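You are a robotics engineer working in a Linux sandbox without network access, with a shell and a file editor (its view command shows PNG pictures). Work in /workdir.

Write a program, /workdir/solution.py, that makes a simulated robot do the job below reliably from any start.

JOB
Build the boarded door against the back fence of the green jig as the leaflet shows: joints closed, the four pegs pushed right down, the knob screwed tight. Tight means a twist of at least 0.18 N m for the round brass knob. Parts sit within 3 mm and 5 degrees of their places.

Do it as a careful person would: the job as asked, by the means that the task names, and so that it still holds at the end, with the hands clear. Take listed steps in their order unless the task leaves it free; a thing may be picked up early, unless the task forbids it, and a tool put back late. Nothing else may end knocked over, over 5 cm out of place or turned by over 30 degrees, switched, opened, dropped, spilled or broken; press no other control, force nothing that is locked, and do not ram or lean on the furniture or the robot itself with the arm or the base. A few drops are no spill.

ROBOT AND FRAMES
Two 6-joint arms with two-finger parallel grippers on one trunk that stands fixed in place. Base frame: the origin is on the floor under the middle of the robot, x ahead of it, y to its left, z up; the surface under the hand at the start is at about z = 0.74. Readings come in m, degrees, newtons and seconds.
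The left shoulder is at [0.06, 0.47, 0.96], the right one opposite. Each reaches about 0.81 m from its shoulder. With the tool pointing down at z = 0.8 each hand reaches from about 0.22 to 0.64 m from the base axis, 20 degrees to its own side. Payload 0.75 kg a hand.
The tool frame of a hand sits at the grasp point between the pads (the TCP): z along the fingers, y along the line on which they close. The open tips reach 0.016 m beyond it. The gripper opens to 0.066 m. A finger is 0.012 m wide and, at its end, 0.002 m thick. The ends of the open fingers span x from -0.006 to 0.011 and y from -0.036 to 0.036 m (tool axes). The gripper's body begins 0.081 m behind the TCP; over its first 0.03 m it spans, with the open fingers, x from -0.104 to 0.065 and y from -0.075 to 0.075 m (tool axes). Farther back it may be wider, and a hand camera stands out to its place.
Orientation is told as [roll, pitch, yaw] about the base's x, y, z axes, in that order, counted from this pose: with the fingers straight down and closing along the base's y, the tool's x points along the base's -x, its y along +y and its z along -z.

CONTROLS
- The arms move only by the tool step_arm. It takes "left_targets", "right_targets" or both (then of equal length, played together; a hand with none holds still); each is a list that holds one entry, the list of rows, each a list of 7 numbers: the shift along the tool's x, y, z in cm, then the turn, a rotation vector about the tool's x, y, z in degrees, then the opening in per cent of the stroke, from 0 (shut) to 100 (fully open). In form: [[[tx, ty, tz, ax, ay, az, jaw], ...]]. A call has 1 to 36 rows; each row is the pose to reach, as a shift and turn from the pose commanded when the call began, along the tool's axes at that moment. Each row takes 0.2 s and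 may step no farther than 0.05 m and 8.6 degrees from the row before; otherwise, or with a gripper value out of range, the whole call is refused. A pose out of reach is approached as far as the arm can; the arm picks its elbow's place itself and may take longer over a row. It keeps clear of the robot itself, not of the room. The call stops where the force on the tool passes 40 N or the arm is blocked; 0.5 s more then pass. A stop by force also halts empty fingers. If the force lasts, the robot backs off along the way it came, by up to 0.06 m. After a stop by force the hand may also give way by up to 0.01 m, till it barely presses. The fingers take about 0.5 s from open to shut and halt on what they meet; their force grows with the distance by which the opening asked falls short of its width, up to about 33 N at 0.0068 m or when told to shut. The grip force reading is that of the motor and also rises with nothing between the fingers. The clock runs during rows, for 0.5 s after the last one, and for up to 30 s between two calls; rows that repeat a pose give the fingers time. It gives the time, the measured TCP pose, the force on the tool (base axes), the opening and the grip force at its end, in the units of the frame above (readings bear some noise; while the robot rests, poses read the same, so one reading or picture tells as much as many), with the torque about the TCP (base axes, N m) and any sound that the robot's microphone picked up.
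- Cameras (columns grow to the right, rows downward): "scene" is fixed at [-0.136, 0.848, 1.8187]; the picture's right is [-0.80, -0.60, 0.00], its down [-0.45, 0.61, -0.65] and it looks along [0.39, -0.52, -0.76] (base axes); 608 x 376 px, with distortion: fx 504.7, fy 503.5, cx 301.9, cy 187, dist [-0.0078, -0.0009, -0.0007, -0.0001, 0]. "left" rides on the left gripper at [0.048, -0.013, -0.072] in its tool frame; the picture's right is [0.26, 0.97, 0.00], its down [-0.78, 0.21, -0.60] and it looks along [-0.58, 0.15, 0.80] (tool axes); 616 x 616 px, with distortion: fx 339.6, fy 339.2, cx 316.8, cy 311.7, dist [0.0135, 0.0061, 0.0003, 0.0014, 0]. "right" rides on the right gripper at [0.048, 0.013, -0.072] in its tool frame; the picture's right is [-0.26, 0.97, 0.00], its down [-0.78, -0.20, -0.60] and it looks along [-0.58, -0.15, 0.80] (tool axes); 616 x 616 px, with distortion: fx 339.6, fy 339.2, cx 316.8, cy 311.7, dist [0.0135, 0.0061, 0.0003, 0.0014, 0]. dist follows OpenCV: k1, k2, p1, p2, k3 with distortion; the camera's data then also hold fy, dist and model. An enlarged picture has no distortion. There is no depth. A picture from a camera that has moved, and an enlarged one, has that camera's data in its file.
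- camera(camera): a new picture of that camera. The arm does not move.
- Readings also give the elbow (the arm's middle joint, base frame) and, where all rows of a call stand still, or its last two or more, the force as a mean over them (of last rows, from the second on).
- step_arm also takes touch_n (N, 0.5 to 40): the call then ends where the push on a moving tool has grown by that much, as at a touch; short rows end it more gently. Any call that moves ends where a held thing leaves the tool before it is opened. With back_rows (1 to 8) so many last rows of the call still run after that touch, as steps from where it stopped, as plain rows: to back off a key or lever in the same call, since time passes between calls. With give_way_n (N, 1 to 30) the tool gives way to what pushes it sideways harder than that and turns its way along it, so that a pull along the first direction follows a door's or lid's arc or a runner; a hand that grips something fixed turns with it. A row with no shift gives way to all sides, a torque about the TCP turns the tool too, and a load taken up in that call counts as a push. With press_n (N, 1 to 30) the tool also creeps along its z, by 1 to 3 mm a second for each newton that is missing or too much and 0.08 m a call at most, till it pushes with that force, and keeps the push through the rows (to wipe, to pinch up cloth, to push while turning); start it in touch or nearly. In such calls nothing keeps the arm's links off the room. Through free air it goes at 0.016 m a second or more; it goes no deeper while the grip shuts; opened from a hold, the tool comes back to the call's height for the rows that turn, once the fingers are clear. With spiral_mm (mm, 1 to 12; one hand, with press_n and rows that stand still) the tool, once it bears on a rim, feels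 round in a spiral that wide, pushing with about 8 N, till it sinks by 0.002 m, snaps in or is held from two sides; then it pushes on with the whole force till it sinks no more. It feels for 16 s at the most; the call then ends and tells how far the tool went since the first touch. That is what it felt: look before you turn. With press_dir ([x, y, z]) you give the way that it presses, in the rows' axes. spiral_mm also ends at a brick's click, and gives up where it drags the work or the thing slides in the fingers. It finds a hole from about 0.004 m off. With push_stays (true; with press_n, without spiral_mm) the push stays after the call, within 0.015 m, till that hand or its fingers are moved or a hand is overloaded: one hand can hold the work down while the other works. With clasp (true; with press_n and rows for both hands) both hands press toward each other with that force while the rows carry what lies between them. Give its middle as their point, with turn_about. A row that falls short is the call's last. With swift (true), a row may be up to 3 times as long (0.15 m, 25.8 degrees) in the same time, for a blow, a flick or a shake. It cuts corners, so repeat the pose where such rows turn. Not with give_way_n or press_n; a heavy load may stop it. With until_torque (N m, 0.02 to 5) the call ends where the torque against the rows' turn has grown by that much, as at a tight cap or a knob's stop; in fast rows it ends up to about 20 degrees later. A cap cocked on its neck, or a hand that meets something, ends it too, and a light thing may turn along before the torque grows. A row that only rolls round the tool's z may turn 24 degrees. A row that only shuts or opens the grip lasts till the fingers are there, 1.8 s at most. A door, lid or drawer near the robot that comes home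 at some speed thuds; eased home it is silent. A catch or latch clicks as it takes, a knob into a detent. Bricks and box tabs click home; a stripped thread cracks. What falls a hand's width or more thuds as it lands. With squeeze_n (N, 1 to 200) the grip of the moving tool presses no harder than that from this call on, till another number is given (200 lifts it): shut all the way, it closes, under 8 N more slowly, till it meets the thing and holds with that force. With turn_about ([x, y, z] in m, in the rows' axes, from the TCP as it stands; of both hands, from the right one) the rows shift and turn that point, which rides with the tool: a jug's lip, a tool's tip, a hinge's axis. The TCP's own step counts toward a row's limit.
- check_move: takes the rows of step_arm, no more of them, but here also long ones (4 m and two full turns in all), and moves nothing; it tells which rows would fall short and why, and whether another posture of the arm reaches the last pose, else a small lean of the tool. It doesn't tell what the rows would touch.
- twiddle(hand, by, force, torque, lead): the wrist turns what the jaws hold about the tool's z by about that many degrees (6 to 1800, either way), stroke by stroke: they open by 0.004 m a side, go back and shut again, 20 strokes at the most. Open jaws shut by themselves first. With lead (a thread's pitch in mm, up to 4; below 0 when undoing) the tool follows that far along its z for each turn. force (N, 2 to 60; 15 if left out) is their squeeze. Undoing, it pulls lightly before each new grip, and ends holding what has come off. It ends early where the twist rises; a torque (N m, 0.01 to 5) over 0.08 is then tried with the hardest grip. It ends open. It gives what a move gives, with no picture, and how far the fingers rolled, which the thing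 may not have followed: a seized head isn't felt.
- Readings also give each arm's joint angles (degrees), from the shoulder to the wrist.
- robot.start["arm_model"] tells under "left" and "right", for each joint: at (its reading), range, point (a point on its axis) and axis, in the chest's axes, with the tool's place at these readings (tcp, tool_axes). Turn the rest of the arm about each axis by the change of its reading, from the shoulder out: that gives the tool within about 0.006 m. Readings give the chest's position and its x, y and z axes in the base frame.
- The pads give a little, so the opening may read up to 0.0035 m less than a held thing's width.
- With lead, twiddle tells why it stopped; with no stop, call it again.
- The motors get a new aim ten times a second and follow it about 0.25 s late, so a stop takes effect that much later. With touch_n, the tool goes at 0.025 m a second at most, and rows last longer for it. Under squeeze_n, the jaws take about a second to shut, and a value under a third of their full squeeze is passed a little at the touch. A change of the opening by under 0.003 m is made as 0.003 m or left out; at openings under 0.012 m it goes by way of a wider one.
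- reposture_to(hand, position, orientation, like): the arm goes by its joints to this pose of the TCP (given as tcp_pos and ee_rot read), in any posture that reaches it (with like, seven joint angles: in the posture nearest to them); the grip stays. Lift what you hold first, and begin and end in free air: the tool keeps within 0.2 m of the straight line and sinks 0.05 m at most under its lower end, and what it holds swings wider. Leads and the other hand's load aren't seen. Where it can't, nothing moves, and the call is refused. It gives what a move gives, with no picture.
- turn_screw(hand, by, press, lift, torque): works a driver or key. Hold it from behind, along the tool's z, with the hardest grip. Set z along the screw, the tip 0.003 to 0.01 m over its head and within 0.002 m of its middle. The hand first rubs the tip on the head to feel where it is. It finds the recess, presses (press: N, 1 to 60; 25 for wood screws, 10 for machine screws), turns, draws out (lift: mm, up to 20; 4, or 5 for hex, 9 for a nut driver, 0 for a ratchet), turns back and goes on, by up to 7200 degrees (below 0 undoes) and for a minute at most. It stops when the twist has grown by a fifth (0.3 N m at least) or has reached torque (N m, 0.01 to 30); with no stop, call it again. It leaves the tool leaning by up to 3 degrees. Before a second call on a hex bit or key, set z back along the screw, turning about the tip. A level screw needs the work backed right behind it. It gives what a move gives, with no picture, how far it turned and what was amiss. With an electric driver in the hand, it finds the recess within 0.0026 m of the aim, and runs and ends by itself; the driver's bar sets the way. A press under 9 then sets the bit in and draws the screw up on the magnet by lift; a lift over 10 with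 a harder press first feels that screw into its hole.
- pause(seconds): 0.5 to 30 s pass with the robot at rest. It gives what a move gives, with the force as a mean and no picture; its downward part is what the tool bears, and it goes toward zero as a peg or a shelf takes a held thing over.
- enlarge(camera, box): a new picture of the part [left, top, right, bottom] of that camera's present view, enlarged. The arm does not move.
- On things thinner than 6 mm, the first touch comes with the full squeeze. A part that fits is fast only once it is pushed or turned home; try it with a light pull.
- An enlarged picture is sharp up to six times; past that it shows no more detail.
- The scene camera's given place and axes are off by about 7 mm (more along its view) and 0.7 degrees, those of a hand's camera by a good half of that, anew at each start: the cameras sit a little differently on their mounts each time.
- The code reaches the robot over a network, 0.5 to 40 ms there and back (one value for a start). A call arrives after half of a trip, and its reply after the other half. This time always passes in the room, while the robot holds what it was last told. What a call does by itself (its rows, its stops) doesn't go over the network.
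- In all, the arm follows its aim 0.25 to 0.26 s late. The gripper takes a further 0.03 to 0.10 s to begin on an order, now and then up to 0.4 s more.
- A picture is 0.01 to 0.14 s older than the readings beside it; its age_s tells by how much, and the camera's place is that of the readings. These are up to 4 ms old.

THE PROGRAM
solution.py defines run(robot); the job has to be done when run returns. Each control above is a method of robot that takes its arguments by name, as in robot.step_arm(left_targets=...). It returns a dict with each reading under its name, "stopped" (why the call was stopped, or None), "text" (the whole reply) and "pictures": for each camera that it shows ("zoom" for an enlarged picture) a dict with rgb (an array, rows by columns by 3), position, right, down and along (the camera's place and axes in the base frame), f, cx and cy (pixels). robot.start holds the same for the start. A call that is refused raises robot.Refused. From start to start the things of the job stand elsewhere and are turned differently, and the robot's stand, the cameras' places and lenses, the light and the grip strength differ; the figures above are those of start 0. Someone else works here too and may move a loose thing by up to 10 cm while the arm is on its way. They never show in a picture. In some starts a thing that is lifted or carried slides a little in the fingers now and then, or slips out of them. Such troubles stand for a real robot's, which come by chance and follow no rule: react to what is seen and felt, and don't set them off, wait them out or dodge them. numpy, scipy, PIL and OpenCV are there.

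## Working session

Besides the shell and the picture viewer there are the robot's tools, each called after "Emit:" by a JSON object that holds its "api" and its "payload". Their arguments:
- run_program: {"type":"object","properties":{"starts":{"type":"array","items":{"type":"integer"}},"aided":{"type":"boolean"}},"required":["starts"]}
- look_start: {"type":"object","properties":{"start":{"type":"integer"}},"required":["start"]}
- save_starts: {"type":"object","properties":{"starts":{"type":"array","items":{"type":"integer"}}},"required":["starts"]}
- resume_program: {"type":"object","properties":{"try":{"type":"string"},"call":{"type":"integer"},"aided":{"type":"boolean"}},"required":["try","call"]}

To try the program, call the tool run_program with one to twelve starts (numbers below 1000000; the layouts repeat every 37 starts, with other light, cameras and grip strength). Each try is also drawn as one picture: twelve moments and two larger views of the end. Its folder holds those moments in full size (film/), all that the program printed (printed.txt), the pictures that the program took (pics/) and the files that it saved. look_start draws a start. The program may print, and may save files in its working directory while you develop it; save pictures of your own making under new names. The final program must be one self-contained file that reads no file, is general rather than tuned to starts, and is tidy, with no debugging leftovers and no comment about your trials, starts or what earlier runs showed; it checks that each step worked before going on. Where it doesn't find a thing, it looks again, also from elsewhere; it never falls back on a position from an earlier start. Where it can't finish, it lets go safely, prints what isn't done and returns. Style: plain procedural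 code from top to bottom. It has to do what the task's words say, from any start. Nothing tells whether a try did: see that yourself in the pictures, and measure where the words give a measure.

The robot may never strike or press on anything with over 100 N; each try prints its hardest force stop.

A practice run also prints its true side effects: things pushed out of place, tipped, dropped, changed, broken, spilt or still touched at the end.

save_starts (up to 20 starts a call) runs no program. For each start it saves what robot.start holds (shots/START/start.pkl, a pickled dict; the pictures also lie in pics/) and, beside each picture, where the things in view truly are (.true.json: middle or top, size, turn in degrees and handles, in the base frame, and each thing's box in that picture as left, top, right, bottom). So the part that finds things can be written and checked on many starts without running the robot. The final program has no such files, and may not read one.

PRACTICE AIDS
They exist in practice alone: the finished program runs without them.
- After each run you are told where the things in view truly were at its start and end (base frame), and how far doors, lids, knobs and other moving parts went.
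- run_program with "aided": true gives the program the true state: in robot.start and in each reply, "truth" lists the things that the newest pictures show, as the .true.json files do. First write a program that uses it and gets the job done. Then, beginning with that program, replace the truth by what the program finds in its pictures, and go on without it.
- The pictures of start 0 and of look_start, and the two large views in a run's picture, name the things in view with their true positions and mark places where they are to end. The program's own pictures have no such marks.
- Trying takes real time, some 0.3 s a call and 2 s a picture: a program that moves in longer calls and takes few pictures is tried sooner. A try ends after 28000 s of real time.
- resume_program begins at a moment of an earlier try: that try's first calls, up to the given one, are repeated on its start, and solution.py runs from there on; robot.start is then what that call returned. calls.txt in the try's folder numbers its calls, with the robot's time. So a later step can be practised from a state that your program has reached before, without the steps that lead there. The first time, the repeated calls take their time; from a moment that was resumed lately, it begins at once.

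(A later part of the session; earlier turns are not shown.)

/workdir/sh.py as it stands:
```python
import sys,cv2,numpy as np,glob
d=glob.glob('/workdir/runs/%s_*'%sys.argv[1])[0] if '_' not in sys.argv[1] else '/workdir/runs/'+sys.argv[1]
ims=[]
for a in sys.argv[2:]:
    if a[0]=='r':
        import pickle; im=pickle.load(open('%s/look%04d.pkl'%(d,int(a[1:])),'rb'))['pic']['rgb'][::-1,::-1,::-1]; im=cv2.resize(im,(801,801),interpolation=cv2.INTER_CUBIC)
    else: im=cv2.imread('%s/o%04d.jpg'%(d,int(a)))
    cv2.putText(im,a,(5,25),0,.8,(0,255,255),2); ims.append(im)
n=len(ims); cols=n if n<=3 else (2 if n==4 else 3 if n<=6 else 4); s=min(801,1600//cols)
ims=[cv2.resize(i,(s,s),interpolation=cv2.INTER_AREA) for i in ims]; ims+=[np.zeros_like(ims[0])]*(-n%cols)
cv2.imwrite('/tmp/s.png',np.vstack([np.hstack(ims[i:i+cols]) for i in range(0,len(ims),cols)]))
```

Emit:
{"api": "run_program", "payload": {"starts": [1,2,8,15], "aided": true}}

```text
start 1: the program ran to its end; ended at 1177 s after 569 calls; force stops 3, the hardest at 42 N; side effects: none; picture: runs/027_start1/film.png
truly, at the start (base frame, m): plain stile middle [0.508, 0.181, 0.75], turned 3.0 degrees; studded stile middle [0.459, -0.225, 0.758], turned 177.0 degrees; door rail middle [0.497, 0.258, 0.75], turned -89.0 degrees; door rail middle [0.451, -0.338, 0.75], turned 81.0 degrees; pale door board middle [0.424, 0.324, 0.748], turned -5.0 degrees; dark door board middle [0.455, 0.435, 0.748], turned -174.0 degrees; pale door board middle [0.44, -0.469, 0.748], turned 144.0 degrees; walnut peg middle [0.583, 0.326, 0.758], turned 3.0 degrees; walnut peg middle [0.669, 0.325, 0.764], turned -73.0 degrees; walnut peg middle [0.679, 0.292, 0.764], turned -73.0 degrees; walnut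 peg middle [0.688, 0.26, 0.764], turned -73.0 degrees; brass knob rose middle [0.605, -0.355, 0.768], turned -96.0 degrees; round brass knob middle [0.598, -0.414, 0.781], turned -96.0 degrees; knob block middle [0.601, -0.385, 0.755], turned -96.0 degrees
truly, at the end (base frame, m): plain stile middle [0.482, -0.048, 0.762], turned -116.0 degrees; studded stile middle [0.459, -0.225, 0.758], turned 177.0 degrees; door rail middle [0.459, 0.087, 0.762], turned -116.0 degrees; door rail middle [0.361, -0.112, 0.762], turned 65.0 degrees; pale door board middle [0.446, -0.031, 0.76], turned 64.0 degrees; dark door board middle [0.455, 0.435, 0.748], turned -174.0 degrees; pale door board middle [0.44, -0.469, 0.748], turned 144.0 degrees; walnut peg middle [0.583, 0.326, 0.758], turned 3.0 degrees; walnut peg middle [0.669, 0.325, 0.764], turned -73.0 degrees; walnut peg middle [0.679, 0.292, 0.764], turned -73.0 degrees; walnut peg middle [0.688, 0.26, 0.764], turned -73.0 degrees; brass knob rose middle [0.605, -0.355, 0.768], turned -96.0 degrees; round brass knob middle [0.598, -0.414, 0.781], turned -96.0 degrees; short lattice strip middle [0.465, -0.714, 0.758], turned 0.0 degrees; knob block middle [0.601, -0.385, 0.755], turned -96.0 degrees; short lattice strip middle [0.465, -0.748, 0.758], turned 0.0 degrees
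   ps4 ss2 lr5 rr2 db6 l5 fpb5 lpb1 pb6 kb2 k2 r3 p16 p25 p36 p45 pics 40 cpu 68 MB 319
The first pale board takes another try: the left arm stopped: stopped in row 13 (left hand): the force on the tool passed its limit at 40 N (the readings are from after the stop); the commanded pose is now the measured one.
The first pale board takes another try: the left arm stopped: stopped in row 5 (left hand): the force on the tool passed its limit at 40 N (the readings are from after the stop); the commanded pose is now the measured one.
The first pale board takes another try: the right arm stopped: stopped in row 10 (right hand): the force on the tool passed its limit at 42 N (the readings are from after the stop); the commanded pose is now the measured one.
The first pale board takes another try: the fingers missed the first pale board.
The first pale board takes another try: the fingers missed the first pale board.
The first pale board takes another try: the first pale board is not there.
Stopped, because the first pale board could not be fitted.  Not fitted: first pale board, dark board, last pale board, studded stile, peg 1, peg 2, peg 3, peg 4, rose, knob.

start 2: the program ran to its end; ended at 4111 s after 1898 calls; force stops 1, the hardest at 43 N; side effects: none; picture: runs/027_start2/film.png
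truly, at the start (base frame, m): plain stile middle [0.457, 0.196, 0.75], turned 2.0 degrees; studded stile middle [0.418, -0.22, 0.758], turned 1.0 degrees; door rail middle [0.4, 0.26, 0.75], turned -90.0 degrees; door rail middle [0.379, -0.325, 0.75], turned 75.0 degrees; pale door board middle [0.372, 0.319, 0.748], turned 1.0 degrees; dark door board middle [0.372, 0.395, 0.748], turned -167.0 degrees; pale door board middle [0.389, -0.454, 0.748], turned -29.0 degrees; walnut peg middle [0.567, 0.374, 0.764], turned -86.0 degrees; walnut peg middle [0.57, 0.34, 0.764], turned -86.0 degrees; walnut peg middle [0.572, 0.306, 0.764], turned -86.0 degrees; walnut peg middle [0.575, 0.272, 0.764], turned -86.0 degrees; brass knob rose middle [0.602, -0.35, 0.768], turned -101.0 degrees; round brass knob middle [0.591, -0.409, 0.781], turned -101.0 degrees; knob block middle [0.597, -0.379, 0.755], turned -101.0 degrees
truly, at the end (base frame, m): plain stile middle [0.518, -0.024, 0.762], turned -90.0 degrees; studded stile middle [0.357, -0.027, 0.769], turned -91.0 degrees; door rail middle [0.439, 0.084, 0.762], turned -89.0 degrees; door rail middle [0.436, -0.136, 0.762], turned 91.0 degrees; pale door board middle [0.478, -0.025, 0.76], turned 90.0 degrees; dark door board middle [0.439, -0.026, 0.76], turned -90.0 degrees; pale door board middle [0.399, -0.026, 0.76], turned -90.0 degrees; walnut peg middle [0.363, 0.083, 0.77], turned -123.0 degrees; walnut peg middle [0.361, -0.136, 0.77], turned 169.0 degrees; walnut peg middle [0.514, 0.086, 0.77], turned -79.0 degrees; brass knob rose middle [0.357, -0.027, 0.774], turned -61.0 degrees; round brass knob middle [0.357, -0.027, 0.792], turned -65.0 degrees; short lattice strip middle [0.415, -0.714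, 0.758], turned 0.0 degrees; peg block middle [0.57, 0.323, 0.749], turned -85.0 degrees; short lattice strip middle [0.415, -0.748, 0.758], turned 0.0 degrees; knob block middle [0.596, -0.379, 0.755], turned -101.0 degrees
   ps2 ss3 lr1 rr4 db1 l7 fpb1 lpb4 pb2 kb4 k4 r4 p12 p22 p31 p41 pics 38 cpu 66 MB 312
The dark board takes another try: the left arm stopped: stopped in row 14 (left hand): the force on the tool passed its limit at 43 N (the readings are from after the stop); the commanded pose is now the measured one.
The knob takes another try: the knob is not in its place.
The knob takes another try: the knob cannot be found.
The knob takes another try: the knob cannot be found.
The knob takes another try: the knob cannot be found.
The knob takes another try: the knob cannot be found.
The knob takes another try: the knob cannot be found.
Stopped, because the knob could not be fitted.  Not fitted: knob.

start 8: the program ran to its end; ended at 4069 s after 1891 calls; force stops 0; side effects: none; picture: runs/027_start8/film.png
truly, at the start (base frame, m): plain stile middle [0.454, 0.221, 0.75], turned 180.0 degrees; studded stile middle [0.42, -0.168, 0.758], turned -172.0 degrees; door rail middle [0.328, 0.289, 0.75], turned -95.0 degrees; door rail middle [0.43, -0.264, 0.75], turned 96.0 degrees; pale door board middle [0.414, 0.379, 0.748], turned 5.0 degrees; dark door board middle [0.329, 0.497, 0.748], turned 6.0 degrees; pale door board middle [0.402, -0.386, 0.748], turned -157.0 degrees; walnut peg middle [0.582, 0.443, 0.764], turned -100.0 degrees; walnut peg middle [0.576, 0.41, 0.764], turned -100.0 degrees; walnut peg middle [0.57, 0.377, 0.764], turned -100.0 degrees; walnut peg middle [0.612, 0.297, 0.758], turned 142.0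 degrees; brass knob rose middle [0.606, -0.304, 0.768], turned -119.0 degrees; round brass knob middle [0.577, -0.356, 0.781], turned -119.0 degrees; knob block middle [0.591, -0.33, 0.755], turned -119.0 degrees
truly, at the end (base frame, m): plain stile middle [0.522, 0.025, 0.762], turned -91.0 degrees; studded stile middle [0.361, 0.024, 0.769], turned -91.0 degrees; door rail middle [0.443, 0.134, 0.762], turned -89.0 degrees; door rail middle [0.44, -0.086, 0.762], turned 91.0 degrees; pale door board middle [0.482, 0.025, 0.76], turned 90.0 degrees; dark door board middle [0.442, 0.024, 0.76], turned 90.0 degrees; pale door board middle [0.402, 0.024, 0.76], turned 90.0 degrees; walnut peg middle [0.515, -0.085, 0.77], turned -169.0 degrees; walnut peg middle [0.364, -0.086, 0.77], turned 168.0 degrees; brass knob rose middle [0.361, 0.024, 0.774], turned -76.0 degrees; round brass knob middle [0.361, 0.024, 0.792], turned -98.0 degrees; short lattice strip middle [0.415, -0.664, 0.758], turned 0.0 degrees; short lattice strip middle [0.415, -0.698, 0.758], turned 0.0 degrees; strip rack middle [0.415, -0.715, 0.747], turned -90.0 degrees; peg block middle [0.572, 0.394, 0.749], turned -99.0 degrees; long lattice strip middle [0.415, -0.732, 0.758], turned 0.0 degrees
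   ps1 ss2 lr2 rr2 db1 l3 fpb1 lpb3 pb0 kb2 k3 r2 p11 p20 p31 p41 pics 36 cpu 61 MB 306
The first pale board takes another try: the first pale board is not where it was put.
The knob takes another try: the knob is not in its place.
The knob takes another try: the knob cannot be found.
The knob takes another try: the knob cannot be found.
The knob takes another try: the knob cannot be found.
The knob takes another try: the knob cannot be found.
The knob takes another try: the knob cannot be found.
Stopped, because the knob could not be fitted.  Not fitted: knob.

start 15: the program ran to its end; ended at 1856 s after 1014 calls; force stops 0; side effects: none; picture: runs/027_start15/film.png
truly, at the start (base frame, m): plain stile middle [0.452, 0.235, 0.75], turned -4.0 degrees; studded stile middle [0.48, -0.183, 0.758], turned 174.0 degrees; door rail middle [0.439, 0.313, 0.75], turned -90.0 degrees; door rail middle [0.42, -0.287, 0.75], turned 93.0 degrees; pale door board middle [0.4, 0.383, 0.748], turned 6.0 degrees; dark door board middle [0.438, 0.469, 0.748], turned -7.0 degrees; pale door board middle [0.446, -0.453, 0.748], turned 136.0 degrees; walnut peg middle [0.563, 0.419, 0.756], turned 17.0 degrees; walnut peg middle [0.666, 0.344, 0.758], turned 78.0 degrees; brass knob rose middle [0.64, -0.278, 0.768], turned -91.0 degrees; round brass knob middle [0.639, -0.338, 0.781], turned -91.0 degrees; knob block middle [0.64, -0.308, 0.755], turned -91.0 degrees
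truly, at the end (base frame, m): plain stile middle [0.575, 0.025, 0.762], turned -90.0 degrees; studded stile middle [0.415, 0.025, 0.769], turned -90.0 degrees; door rail middle [0.495, 0.135, 0.762], turned -90.0 degrees; door rail middle [0.495, -0.085, 0.762], turned 90.0 degrees; pale door board middle [0.535, 0.025, 0.76], turned 90.0 degrees; dark door board middle [0.495, 0.025, 0.76], turned 90.0 degrees; pale door board middle [0.455, 0.025, 0.76], turned 90.0 degrees; walnut peg middle [0.57, -0.086, 0.77], turned -34.0 degrees; walnut peg middle [0.42, 0.135, 0.77], turned -124.0 degrees; walnut peg middle [0.42, -0.085, 0.77], turned -79.0 degrees; walnut peg middle [0.57, 0.135, 0.77], turned 56.0 degrees; brass knob rose middle [0.416, 0.025, 0.774], turned -52.0 degrees; round brass knob middle [0.415, 0.025, 0.792], turned 92.0 degrees; short lattice strip middle [0.465, -0.664, 0.758], turned 0.0 degrees; short lattice strip middle [0.465, -0.698, 0.758], turned 0.0 degrees; strip rack middle [0.465, -0.715, 0.747], turned -90.0 degrees
   ps4 ss7 lr3 rr8 db2 l7 fpb2 lpb10 pb4 kb9 k8 r8 p13 p23 p33 p44 pics 38 cpu 62 MB 315
The right rail takes another try: the right rail is not seen in the hand.
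The knob takes another try: the right arm stopped: stopped in row 5 (right hand): the held thing left the tool; the commanded pose is now the measured one.
The door is built.
```

```bash
cd /workdir && grep -n "=====" runs/027_start1/trace.txt; awk '/===== first pale/{f=1} f' runs/027_start1/trace.txt | head -60 | cut -c1-170
```

```text
124:c109 t298 ===== plain stile
169:c157 t396 ===== left rail
209:c192 t451 ===== right rail
250:c227 t504 ===== first pale board
c227 t504 ===== first pale board
c231 t516 glide left [428.4 326.6 806.3] miss [-2.6  1.7 -1.9] 1.0 F [-5.1  1.2  1.7] o 66.0
c233 t517   v233 db:0.91 p4:0.64 /4
c233 t517     err db(-4.9,4.6) p4(-3.2,3.9)
c233 t517   v233 fpb:0.96 /4
c233 t517     err fpb(-3.0,3.3)
c234 t519 glide left [429.9 326.6 781.4] miss [ 1.7 -0.6  1.1] 0.2 F [-5.7  2.   1.9] o 58.0
c235 t520 glide left [429.9 326.6 781.4] miss [ 1.1 -0.7  0. ] 0.3 F [ 4.5 -3.5 -2.8] o 58.0
c236 t521 glide left [429.9 326.6 781.4] miss [ 0.3  1.  -1.4] 0.2 F [ 6.3 -1.  -1.7] o 58.0
c237 t522 glide left [429.9 326.6 781.4] miss [ 0.2 -0.8  0.6] 0.4 F [-1.3  0.4 -2.3] o 58.0
c238 t523 glide left [429.9 326.6 761.4] miss [ 1.7 -0.6  1.1] 0.4 F [ 0.5 -0.7  1.8] o 58.0
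c239 t524 glide left [429.9 326.6 761.4] miss [ 0.  -0.1 -0.5] 0.1 F [-0.7  0.3  1.6] o 58.0
c242 t528 glide left [429.6 326.2 824.4] miss [-0.1  1.3 -0.7] 0.4 F [-0.6  0.5 -3.9] o 38.7
c244 t534 glide left [377.  -14.6 807.8] miss [ 0.2 -0.8  1.1] 0.4 F [-1.   1.1  0.8] o 38.7
c245 t534   v245 j:0.90 lr:0.73 /8
c245 t534     err lr(-2.5,2.2)
c245 t534   v245 fpb:0.96 /1
c245 t534     err fpb(-1.6,1.9)
c246 t536 glide left [378.5 -16.2 824.9] miss [ 0.8 -0.3  2.5] 0.4 F [ 2.6 -3.7 -4. ] o 38.7
c248 t539 glide left [377.3 -13.5 783.6] miss [-1.3 -0.2  0.1] 0.3 F [ 0.6 -0.6  1.7] o 38.7
c249 t539   v249 j:0.87 lr:0.64 /12
c249 t539     err lr(-2.5,2.2)
c249 t539   v249 fpb:0.97 /0
c249 t539     err fpb(-1.8,1.3)
c250 t541 glide left [377.3 -12.2 775.5] miss [-0.4  0.7 -1.7] 0.3 F [-3.   4.2  1.1] o 38.7
c251 t542 glide left [377.3 -12.2 775.5] miss [ 0.3  1.2 -1.3] 0.4 F [ 1.5 -0.2 -4.6] o 38.7
c252 t543 glide left [377.3 -12.2 775.5] miss [ 0.4  1.2 -1. ] 0.4 F [ 2.  -1.9 -4.4] o 38.7
c253 t544 glide left [377.3 -12.2 775.5] miss [ 1.8 -1.7  2.9] 0.7 F [ 4.  -4.5 -4.1] o 38.7
c254 t545 glide left [377.3 -12.2 775.5] miss [ 1.3 -1.5  1.3] 0.6 F [0.4 0.4 0.8] o 38.7
c255 t546 glide left [377.3 -12.2 775.5] miss [-0.5  0.8 -1.4] 0.3 F [-1.7  1.6  0.2] o 38.7
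c256 t548 glide left [407.3 -12.  774.6] miss [-0.3  0.4 -0.7] 0.4 F [-6.5  6.4  1.4] o 38.7
c257 t549 glide left [407.3 -12.  772.1] miss [-0.4 -0.1  1. ] 0.2 F [0.6 0.2 2.8] o 38.7
c259 t550   v259 lr:0.49 fpb:0.93 /5
c259 t550   v259 fpb:0.93 /2
c259 t550     err fpb(-1.7,2.0)
c261 t553 # down [-187.3    1.2    0.6]
c262 t555 glide left [419.7 -11.7 769.8] miss [-4.4 -1.8  1.4] 0.7 F [-11.4   7.7   5.1] o 38.7
c262 t555 # stroke -173.3 [-178.    -0.5    0.4] [-11.4   7.7   5.1]
c263 t556 glide left [423.  -11.7 769.8] miss [-7.  -2.8  1.3] 0.7 F [-11.    8.4   4.7] o 38.7
c263 t556 # stroke -170.0 [-177.3   -1.5    0.3] [-11.    8.4   4.7]
c264 t558 glide left [415.8 -12.9 769.8] miss [-0.2 -0.6  1.7] 0.3 F [ 5.4 -8.3 -2.3] o 38.7
c266 t561 glide left [415.9 -12.9 805.8] miss [ 0.7 -0.3  1. ] 0.1 F [ 1.   0.8 -3.9] o 46.8
c267 t563 glide left [416.6 -13.2 819.5] miss [ 0.7 -0.3  2.6] 0.4 F [ 3.  -2.3 -3. ] o 46.8
c270 t566   v270 j:0.95 ps:0.85 lr:0.61 rr:0.89 fpb:0.97 /5
c270 t566     err ps(-1.4,2.8) lr(-2.6,2.4) rr(-1.6,1.8) fpb(-1.8,1.9)
c272 t573 glide left [380.5 -20.5 800.1] miss [-0.2  0.1  0.7] 0.2 F [0.5 0.2 2.7] o 66.0
c274 t576 glide left [380.5 -20.5 775.1] miss [-0.5 -0.7  1.6] 0.3 F [-2.6  5.3  2. ] o 0.0
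c276 t582 glide left [507.9 -19.8 775.2] miss [-23.6 -14.   -3.3] 2.2 F [-20.2  13.7   7.7] o 0.0
c276 t582 # push left [-22.1 -14.   -3.3] [-20.2  13.7   7.7]
c277 t583 glide left [476.3 -33.8 771.9] miss [ 0.3 -0.4 -0.6] 0.3 F [ 8.  -9.4 -4.6] o 0.0
c278 t585 glide left [476.6 -34.2 801.3] miss [0.  0.2 0.1] 0.2 F [ 1.7 -0.7 -3.9] o 0.0
c279 t587 glide left [476.6 -34.1 821.2] miss [-0.2  0.5 -1.8] 0.2 F [ 0.3  0.  -3.2] o 0.0
c284 t598   v284 j:0.97 ps:0.81 lr:0.78 rr:0.90 fpb:0.30 /7
c284 t598   v284 j:0.97 ps:0.81 lr:0.74 rr:0.90 /6
c284 t598     err ps(-1.3,2.7) lr(-2.6,1.7) rr(-1.6,2.4)
c286 t602   v286 j:0.97 ps:0.85 lr:0.80 rr:0.76 fpb:0.47 /22
c286 t602   v286 j:0.97 ps:0.82 lr:0.76 rr:0.76 /1
c286 t602     err ps(-1.3,2.7) lr(-2.5,1.7) rr(-1.6,2.4)
c289 t609   v289 j:0.98 ps:0.80 lr:0.93 rr:0.85 fpb:0.65 /18
c289 t609     err ps(-1.3,2.7) lr(-2.5,1.9) rr(-1.6,2.4) fpb(-2.4,4.8)
```

View /workdir/runs/027_start1/film.png

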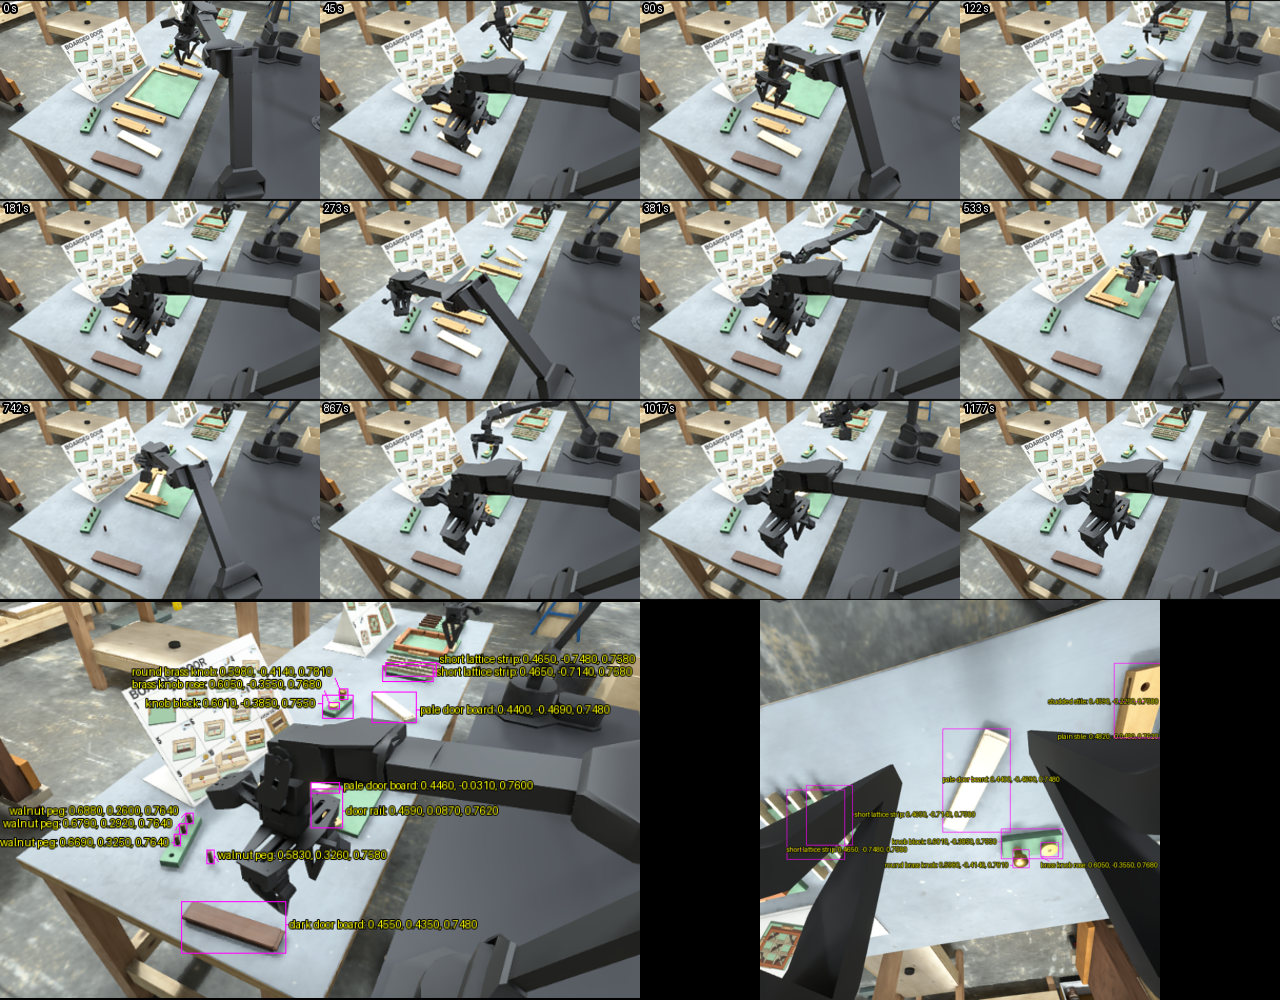

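```bash
cd /workdir && awk '/===== first pale/{f=1} f' runs/027_start1/trace.txt | sed -n 61,130p | grep -v " err " | cut -c1-150; python3 sh.py 027_start1 259 270 284 289
```

```text
c289 t609 # seat 0.0 118.0 0 22.1 -> [43.   6.1]
c294 t625 glide left [449.2  45.9 798.8] miss [-2.2  0.4 -1.2] 0.6 F [ 0.4 -0.1  3.3] o 0.0
c295 t627 glide left [449.2  45.9 773.8] miss [ 0.6 -0.9  0.2] 0.1 F [-5.6  6.7  1.9] o 0.0
c296 t630 glide left [498.6  46.2 773.8] miss [-32.6 -27.1  -4. ] 3.1 F [-16.8   5.2   3.6] o 0.0
c296 t630 # push left [-31.1 -27.1  -4. ] [-16.8   5.2   3.6]
c297 t631 glide left [458.   19.1 769.9] miss [0.7 1.5 0.5] 0.2 F [ 5.  -5.5 -3.4] o 0.0
c298 t633 glide left [458.7  20.6 800.3] miss [-0.2 -0.7 -2.7] 0.6 F [ 0.4  0.  -3.9] o 0.0
c299 t634 glide left [458.5  19.9 819.9] miss [-0.3  0.9 -0.7] 0.3 F [-0.2  0.3 -3.2] o 0.0
c302 t639   v302 j:0.86 ps:0.66 lr:0.87 rr:0.87 fpb:0.92 /8
c302 t639 # seat 1.0 43.0 3.1 34.3 -> [40.7  5.3]
c304 t646 glide left [451.3  47.1 798.6] miss [-0.1  0.1  0.5] 0.4 F [-0.5 -0.3  2.3] o 66.0
c306 t649 glide left [451.3  47.1 773.6] miss [ 1.1 -0.5  0.5] 0.4 F [-0.9  2.1  2.7] o 0.0
c307 t652 glide left [499.2  47.4 773.6] miss [-33.4 -26.3  -4. ] 3.3 F [-17.2   7.4   3.5] o 0.0
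c307 t652 # push left [-31.9 -26.3  -4. ] [-17.2   7.4   3.5]
c308 t654 glide left [457.8  21.1 769.6] miss [0.2 0.2 0.3] 0.2 F [ 6.8 -8.6 -3.8] o 0.0
c309 t655 glide left [458.   21.3 800. ] miss [ 0.1 -1.6  2. ] 0.5 F [ 4.1 -5.2 -2.7] o 0.0
c310 t657 glide left [458.1  19.7 819.7] miss [ 0.   1.4 -1. ] 0.4 F [-0.2 -0.8 -3.1] o 0.0
c315 t671   v315 j:1.00 ps:0.80 lr:0.75 rr:0.90 fpb:0.61 /6
c315 t671 # seat 1.0 40.7 2.3 34.2 -> [38.9  4.9]
c317 t676 glide left [460.2  49.9 800.4] miss [ 0.2 -0.9 -0.9] 0.2 F [0.3 0.  2.2] o 66.0
c319 t680 glide left [460.2  49.9 775.4] miss [0.2 0.4 0.6] 0.2 F [ 1.5 -0.3  2.4] o 0.0
c320 t683 STOP stopped in row 13 (left hand): the force on the tool passed its limit at 40 N (the readings are from after the stop); the commanded pos
c323 t687 glide left [473.3  34.7 813. ] miss [ 3.3 -2.7 14.6] 1.6 F [ 3.3 -4.3 -2.5] o 5.9
c327 t696 glide right [ 298.8 -461.9 1040. ] miss [-0.8  0.4 -1.2] 0.2 F [-0.5 -0.1 -3.2] o 66.0
c332 t704   v332 j:0.94 /2
c334 t707   v334 j:0.95 /0
c336 t711   v336 j:0.98 ps:0.83 ss:0.83 lr:0.84 rr:0.90 l:0.05 /5
c336 t711   v336 j:0.97 ps:0.87 ss:0.95 lr:0.85 rr:0.88 /3
c336 t711   v336 fpb:0.92 /2
c339 t716   v339 j:1.00 ps:0.69 lr:0.83 rr:0.46 /3
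c339 t716   v339 j:1.00 ps:0.75 lr:0.85 /3
c339 t716   v339 fpb:0.98 /4
c340 t719 glide left [507.6   3.  792.1] miss [-0.4  0.4 -1.6] 0.1 F [-0.2 -1.   1.3] o 57.7
c341 t720 glide left [507.6   3.  792.1] miss [2.  0.8 4.1] 0.8 F [-0.8  0.6 -2.7] o 57.7
c342 t721 glide left [507.6   3.  792.1] miss [-1.7  1.1 -2.5] 0.3 F [-2.6  2.   1.7] o 57.7
c343 t722 glide left [507.6   3.  792.1] miss [ 0.7  0.2 -0.8] 0.5 F [-8.7  7.5  1.6] o 57.7
c344 t723 glide left [507.6   3.  772.1] miss [-0.1  0.4 -0.7] 0.3 F [-0.9  1.4  2.2] o 57.7
c347 t727 STOP stopped in row 5 (left hand): the force on the tool passed its limit at 40 N (the readings are from after the stop); the commanded pose
c349 t730 glide left [507.8   3.  791.5] miss [ -3.4   1.3 -13.5] 1.4 F [ 18.2 -16.5 -14.5] o 39.1
c350 t731 glide left [507.8   3.  791.5] miss [ -3.2   1.4 -13.9] 1.1 F [ 23.  -21.6 -15.2] o 39.1
c351 t733 glide left [507.8   3.  791.5] miss [ -3.6   1.5 -12.4] 1.1 F [ 12.1 -13.6 -18.7] o 39.1
c352 t734 glide left [507.8   3.  791.5] miss [ -3.7   1.6 -11.6] 1.2 F [ 18.1 -16.6 -21.5] o 39.1
c353 t735 glide left [507.8   3.  791.5] miss [ -3.6   1.7 -11.2] 1.2 F [ 11.1 -12.  -21. ] o 39.1
c354 t737 glide left [507.8   3.  791.5] miss [ -3.6   1.5 -10.6] 1.2 F [ 10.2 -11.8 -22.4] o 39.1
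c355 t738 glide left [507.8   3.  771.5] miss [-3.1  1.1  8.8] 1.0 F [-14.4  12.7  -0.8] o 39.1
c357 t742 glide left [511.5  -1.1 827.4] miss [ 8.7 -5.9 47.4] 4.6 F [ 2.2 -1.2 -3.5] o 48.0
c362 t752 glide right [ 297.3 -454.6 1041.4] miss [-1.8 -0.3 -0.2] 0.5 F [ 0.1  0.3 -4.2] o 66.0
c367 t759   v367 j:0.87 /1
c371 t770   v371 j:0.95 /1
c373 t775   v373 j:0.36 ps:0.63 lr:0.32 rr:0.65 db:0.90 l:1.00 pb:0.94 p1:0.77 p4:0.95 /31
c373 t775   v373 j:0.56 ps:0.30 rr:0.46 db:0.91 l:1.00 pb:0.94 p1:0.88 p4:0.95 /12
c373 t775   v373 j:0.47 rr:0.50 db:0.92 l:1.00 pb:0.94 p1:0.89 p4:0.94 /10
c373 t775   v373 rr:0.61 db:0.92 l:1.00 pb:0.94 p1:0.88 p4:0.97 /29
c373 t775   v373 fpb:0.78 /2
c379 t791   v379 j:0.79 ps:0.66 lr:0.25 rr:0.62 /27
c379 t791   v379 j:0.86 ps:0.61 rr:0.63 /26
c379 t791   v379 fpb:0.62 /3
c380 t793 glide left [506.5   9.2 792. ] miss [ 0.2 -0.4 -0.6] 0.2 F [ 0.4 -0.6  3.2] o 58.0
c381 t794 glide left [506.5   9.2 772. ] miss [-0.3  0.4 -1. ] 0.3 F [-1.4  0.   2.6] o 58.0
c384 t799 glide left [506.1   9.5 822.8] miss [ -6.    1.4 -13. ] 1.7 F [ 0.1  0.4 -7.7] o 38.7
```

View /tmp/s.png

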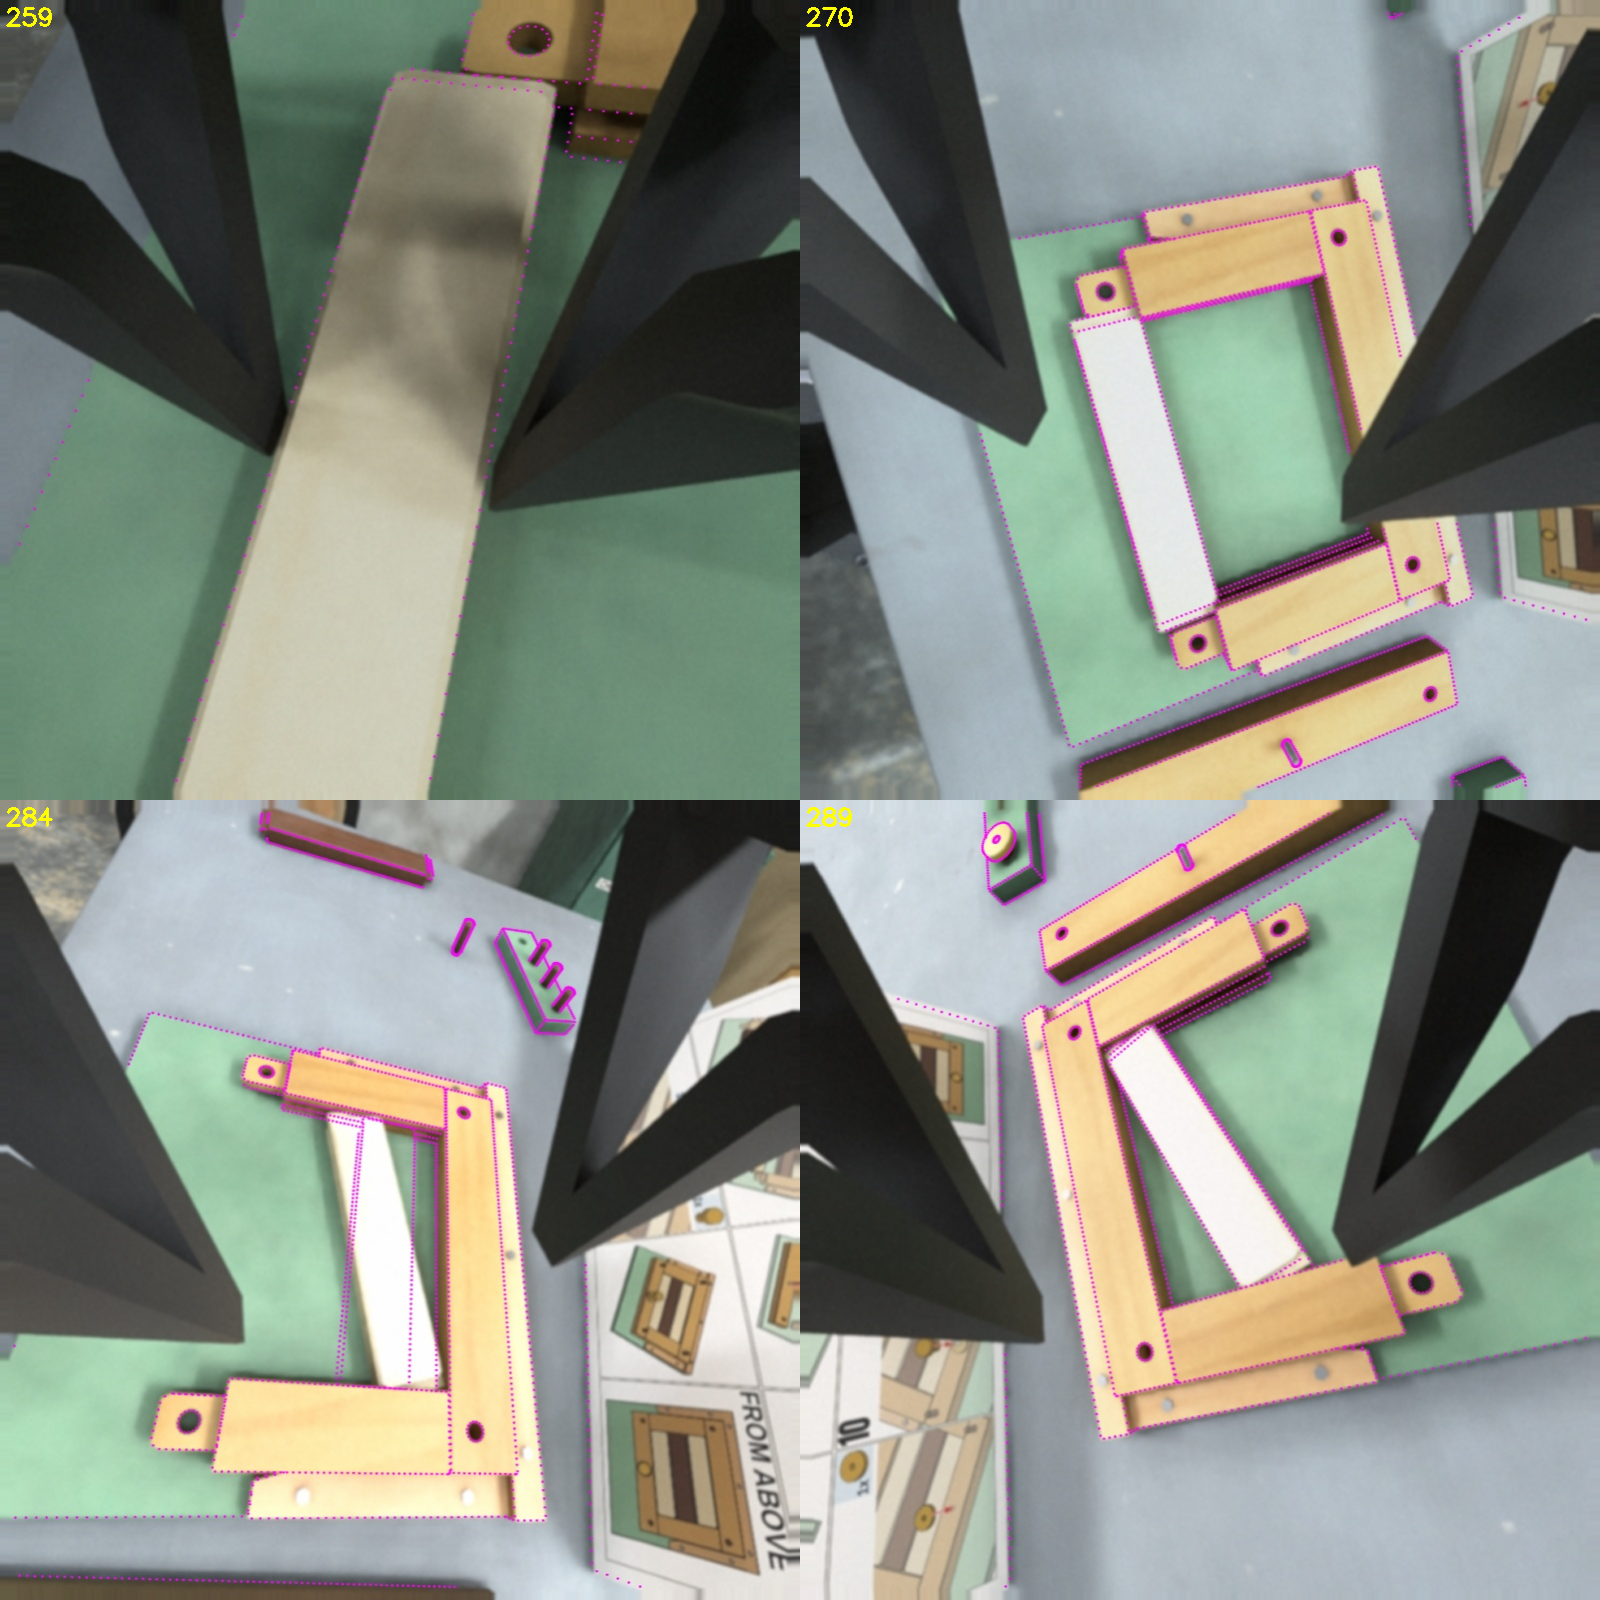

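```bash
cd /workdir && for s in 2 8 15; do echo "--- $s"; grep -E "# |=====|STOP" runs/027_start$s/trace.txt | awk '/===== plain/{f=1} f' | awk '/===== peg 1/{exit} 1' | grep -E "=====|stroke|push|seat|STOP|rail" | sed -E 's/ t[0-9]+ #?//; s/ +/ /g' | cut -c1-75 | tr '\n' ';' ; echo; done
```

```text
--- 2
c102===== plain stile;c130 stroke -90.9 [-88.3 -0. 0.5] [-10.3 9.9 3.5];c131 stroke -62 [-59.5 0.9 0.6] [-10.3 9.8 1.5];c143 push left [-2.4 -1.6 -1.3] [-10.8 8.5 1.8];c151 seat 0.0 38.7 0 2.2 -> [-0.3 -0.5];c151===== left rail;c177 stroke -121.1 [-121. -0.4 0.3] [-4.4 3.3 3.9];c178 stroke -100 [-101.4 -0.1 0.3] [-7. 5.1 2.1];c186 rail -80.4 -0.0;c186 done left rail ps+-22 dr+-102;c186===== right rail;c212 stroke -121.0 [-119.9 0.1 0.5] [-6.9 -4.8 4.3];c213 stroke -100 [-100.2 0.1 0.2] [-8.4 -5.8 2.9];c222 rail -80.6 0.1;c222 done right rail ps+-22 dr+-102 dr--103;c222===== first pale board;c255 stroke -170.8 [-170.5 1. 0.2] [-6.9 6.5 2.8];c256 stroke -138.5 [-136.2 0.3 0. ] [-8.7 8.6 2.8];c257 stroke -104.2 [-102.9 0.4 0.2] [-8.9 10.2 3.3];c258 stroke -97 [-95.7 0.1 0.1] [-7.8 7.9 3. ];c270 push left [-1.4 0.7 -2. ] [-9.5 8.8 1.3];c277 seat 0.0 35.9 0 1.2 -> [-0.9 -0.9];c277===== dark board;c302 stroke -169.1 [-177.3 -2.4 0.4] [-7.5 6.5 3. ];c303 stroke -169.3 [-176.9 -2.6 0.3] [-9.6 11.3 4.3];c315STOP stopped in row 14 (left hand): the force on the tool passed its li;c362 stroke -171.9 [-178.7 1.7 0.3] [-10.5 -8.1 3.5];c363 stroke -170.7 [-178.7 2.3 0.3] [-10.8 -7.9 6.5];c377 push right [-19.7 6. -1.3] [-17.7 -15.5 7.3];c387 seat -0.0 78.5 0 19.7 -> [ 4.2 35.5];c393 push right [-0.2 -1.1 -1.7] [-6.8 -7. 2.8];c400 seat -1.0 35.5 1.2 1.2 -> [-0.8 -0.7];c400===== last pale board;c426 stroke -171.0 [-169.7 -1.2 0.3] [-5.7 -6.2 2.8];c427 stroke -157 [-154.9 -1.7 0.4] [-5.7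 -7.1 2. ];c439 push right [-0.1 -0.9 -4.3] [-6.6 -6.5 2.2];c446 seat -0.0 15.0 0 0 -> [-1.1 -0.9];c446===== studded stile;c472 stroke -204.4 [-204.7 -1.1 0.5] [-4.7 -5.6 2.9];c473 stroke -196 [-196.7 0.1 0.4] [-3.6 -4.2 3. ];c485 push right [-1.7 0.6 0.2] [-5.8 -7.3 3.7];c492 seat 0.0 16.1 0 1.5 -> [-0.1 -0. ];
--- 8
c96===== plain stile;c121 stroke -90.4 [-89.1 1.1 0.2] [-8.6 6.8 2.9];c122 stroke -57.1 [-55.8 0.4 -0. ] [-10.4 8.2 2.2];c123 stroke -47 [-45.3 0.7 0.3] [-10.3 9.2 2. ];c134 push left [-1.4 -1.9 2.2] [-10.1 6.2 3.9];c142 seat 0.0 25.4 0 1.2 -> [-0.7 -0.7];c142===== left rail;c167 stroke -120.8 [-119.1 0.4 0.6] [-5.1 5.1 2.3];c168 stroke -100 [-99.5 0.9 0.3] [-7.8 5.4 2.8];c176 rail -80.5 0.4;c176 done left rail ps+-19 dr+-99;c176===== right rail;c203 stroke -119.7 [-118.8 0.1 0.6] [-6.7 -4.4 2.9];c204 stroke -100 [-99.4 0.5 0.3] [-7.9 -7.1 4.8];c213 rail -80.8 -0.4;c213 done right rail ps+-19 dr+-99 dr--100;c213===== first pale board;c244 stroke -170.5 [-170.5 1.8 0.1] [-5.8 6.5 1.5];c245 stroke -138.5 [-136.9 1.6 0. ] [-6.5 7.6 2.1];c246 stroke -104.9 [-104.1 1.6 0.1] [-8.4 7.7 1.8];c247 stroke -77 [-75.7 2. 0. ] [-9.5 8.4 2.1];c258 push left [-0.7 -2.1 0.4] [-5.9 4.5 3.3];c292===== dark board;c322 stroke -171.0 [-171.1 1.8 0.4] [-5. 3.9 1.7];c323 stroke -139.1 [-137.9 0.4 0.2] [-5.6 7. 3.1];c324 stroke -117 [-116.5 0.9 0.4] [-6.1 6.5 1.8];c335 push left [-0.3 1.1 -0. ] [-8.8 7.7 4.2];c342 seat -0.0 16.9 0 0 -> [-1.1 -1.2];c342===== last pale board;c368 stroke -170.6 [-168. -1.8 0. ] [-7. -8. 1.7];c369 stroke -157 [-154.5 -1.7 0.1] [-6.7 -7. 1.3];c381 push right [-0.3 -0.4 -0.2] [-5.8 -8.2 2.5];c388 seat -0.0 14.4 0 0 -> [-1.5 -1.5];c388===== studded stile;c412 stroke -204.2 [-201.2 -1.5 0.2] [-6.6 -9.4 1. ];c413 stroke -196 [-193.2 -0.4 0.2] [-6.6 -9.4 1.7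];c423 push right [-1.8 0.7 -1.2] [-6.9 -9.1 1.6];c430 seat 0.0 12.6 0 1.3 -> [-0.5 -0.5];
--- 15
c108===== plain stile;c139 stroke -88.4 [-87.8 0.3 0.1] [-9.7 6.7 1.3];c140 stroke -67 [-66.7 0.4 0.2] [-11.9 8.1 1.6];c151 push left [-2.2 -0.4 -3.3] [-11.4 9.1 1.8];c159 seat -0.0 47.1 0 2.1 -> [-0.2 -0.1];c159===== left rail;c185 stroke -120.9 [-120.8 -0.1 0.5] [-6.6 5.9 3.3];c186 stroke -100 [-100.3 -0.1 0.5] [-7.1 5.5 3. ];c195 rail -80.3 0.2;c195 done left rail ps+-16 dr+-96;c195===== right rail;c237 side right rail 59.6 1;c263 stroke -120.9 [-119.1 -1.6 0.6] [-7.5 -6.5 1.5];c264 stroke -100 [-101.1 -1. 0.1] [-11.8 -8.5 3.5];c272 rail -80.4 -0.5;c272 done right rail ps+-16 dr+-96 dr--95;c272===== first pale board;c300 stroke -170.5 [-168.8 1.3 0.4] [-7.1 5.9 1.4];c301 stroke -136.8 [-134.6 0.8 0.6] [-8.8 7.3 3.6];c302 stroke -102.6 [-100.5 1.3 0.4] [-10.4 8.8 2.3];c303 stroke -92 [-90. 1.2 0.5] [-9.9 8.9 1.1];c314 push left [-0.7 -1.7 0.8] [-12.7 10.6 3.8];c322 seat -0.0 29.7 0 0.6 -> [-0.5 -0.5];c322===== dark board;c348 stroke -171.3 [-170. 1. 0.4] [-8. 5.2 1.7];c349 stroke -138.0 [-136.1 1.1 0.5] [-7.6 6.7 1.1];c350 stroke -117 [-114.2 1.2 0.4] [-9.1 7.8 2.4];c361 push left [-0.7 -0.8 -1.7] [-8.4 7.5 1.8];c368 seat 0.0 14.8 0 0.1 -> [-0.9 -0.8];c368===== last pale board;c393 stroke -171.4 [-168.8 -2.3 0.4] [-7.5 -6.8 1.9];c394 stroke -157 [-154.5 -2.1 0.2] [-7.1 -7.6 2.3];c405 push right [-0.2 -1.5 -1.2] [-8.7 -9.3 3.3];c412 seat -0.0 14.4 0 0 -> [-0.7 -0.5];c412===== studded stile;c438 stroke -203.6 [-199.8 -1.7 0.4] [-1.7 -2.1 0.1];c439 stroke -196 [-193.8 -1.3 0.5] [-6.6 -7.8 1.1];c451 push right [-0. 0.5 1.3] [-6.6 -8.8 2.4];c459 seat -0.0 13.5 0 0 -> [-0.1 0. ];
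```

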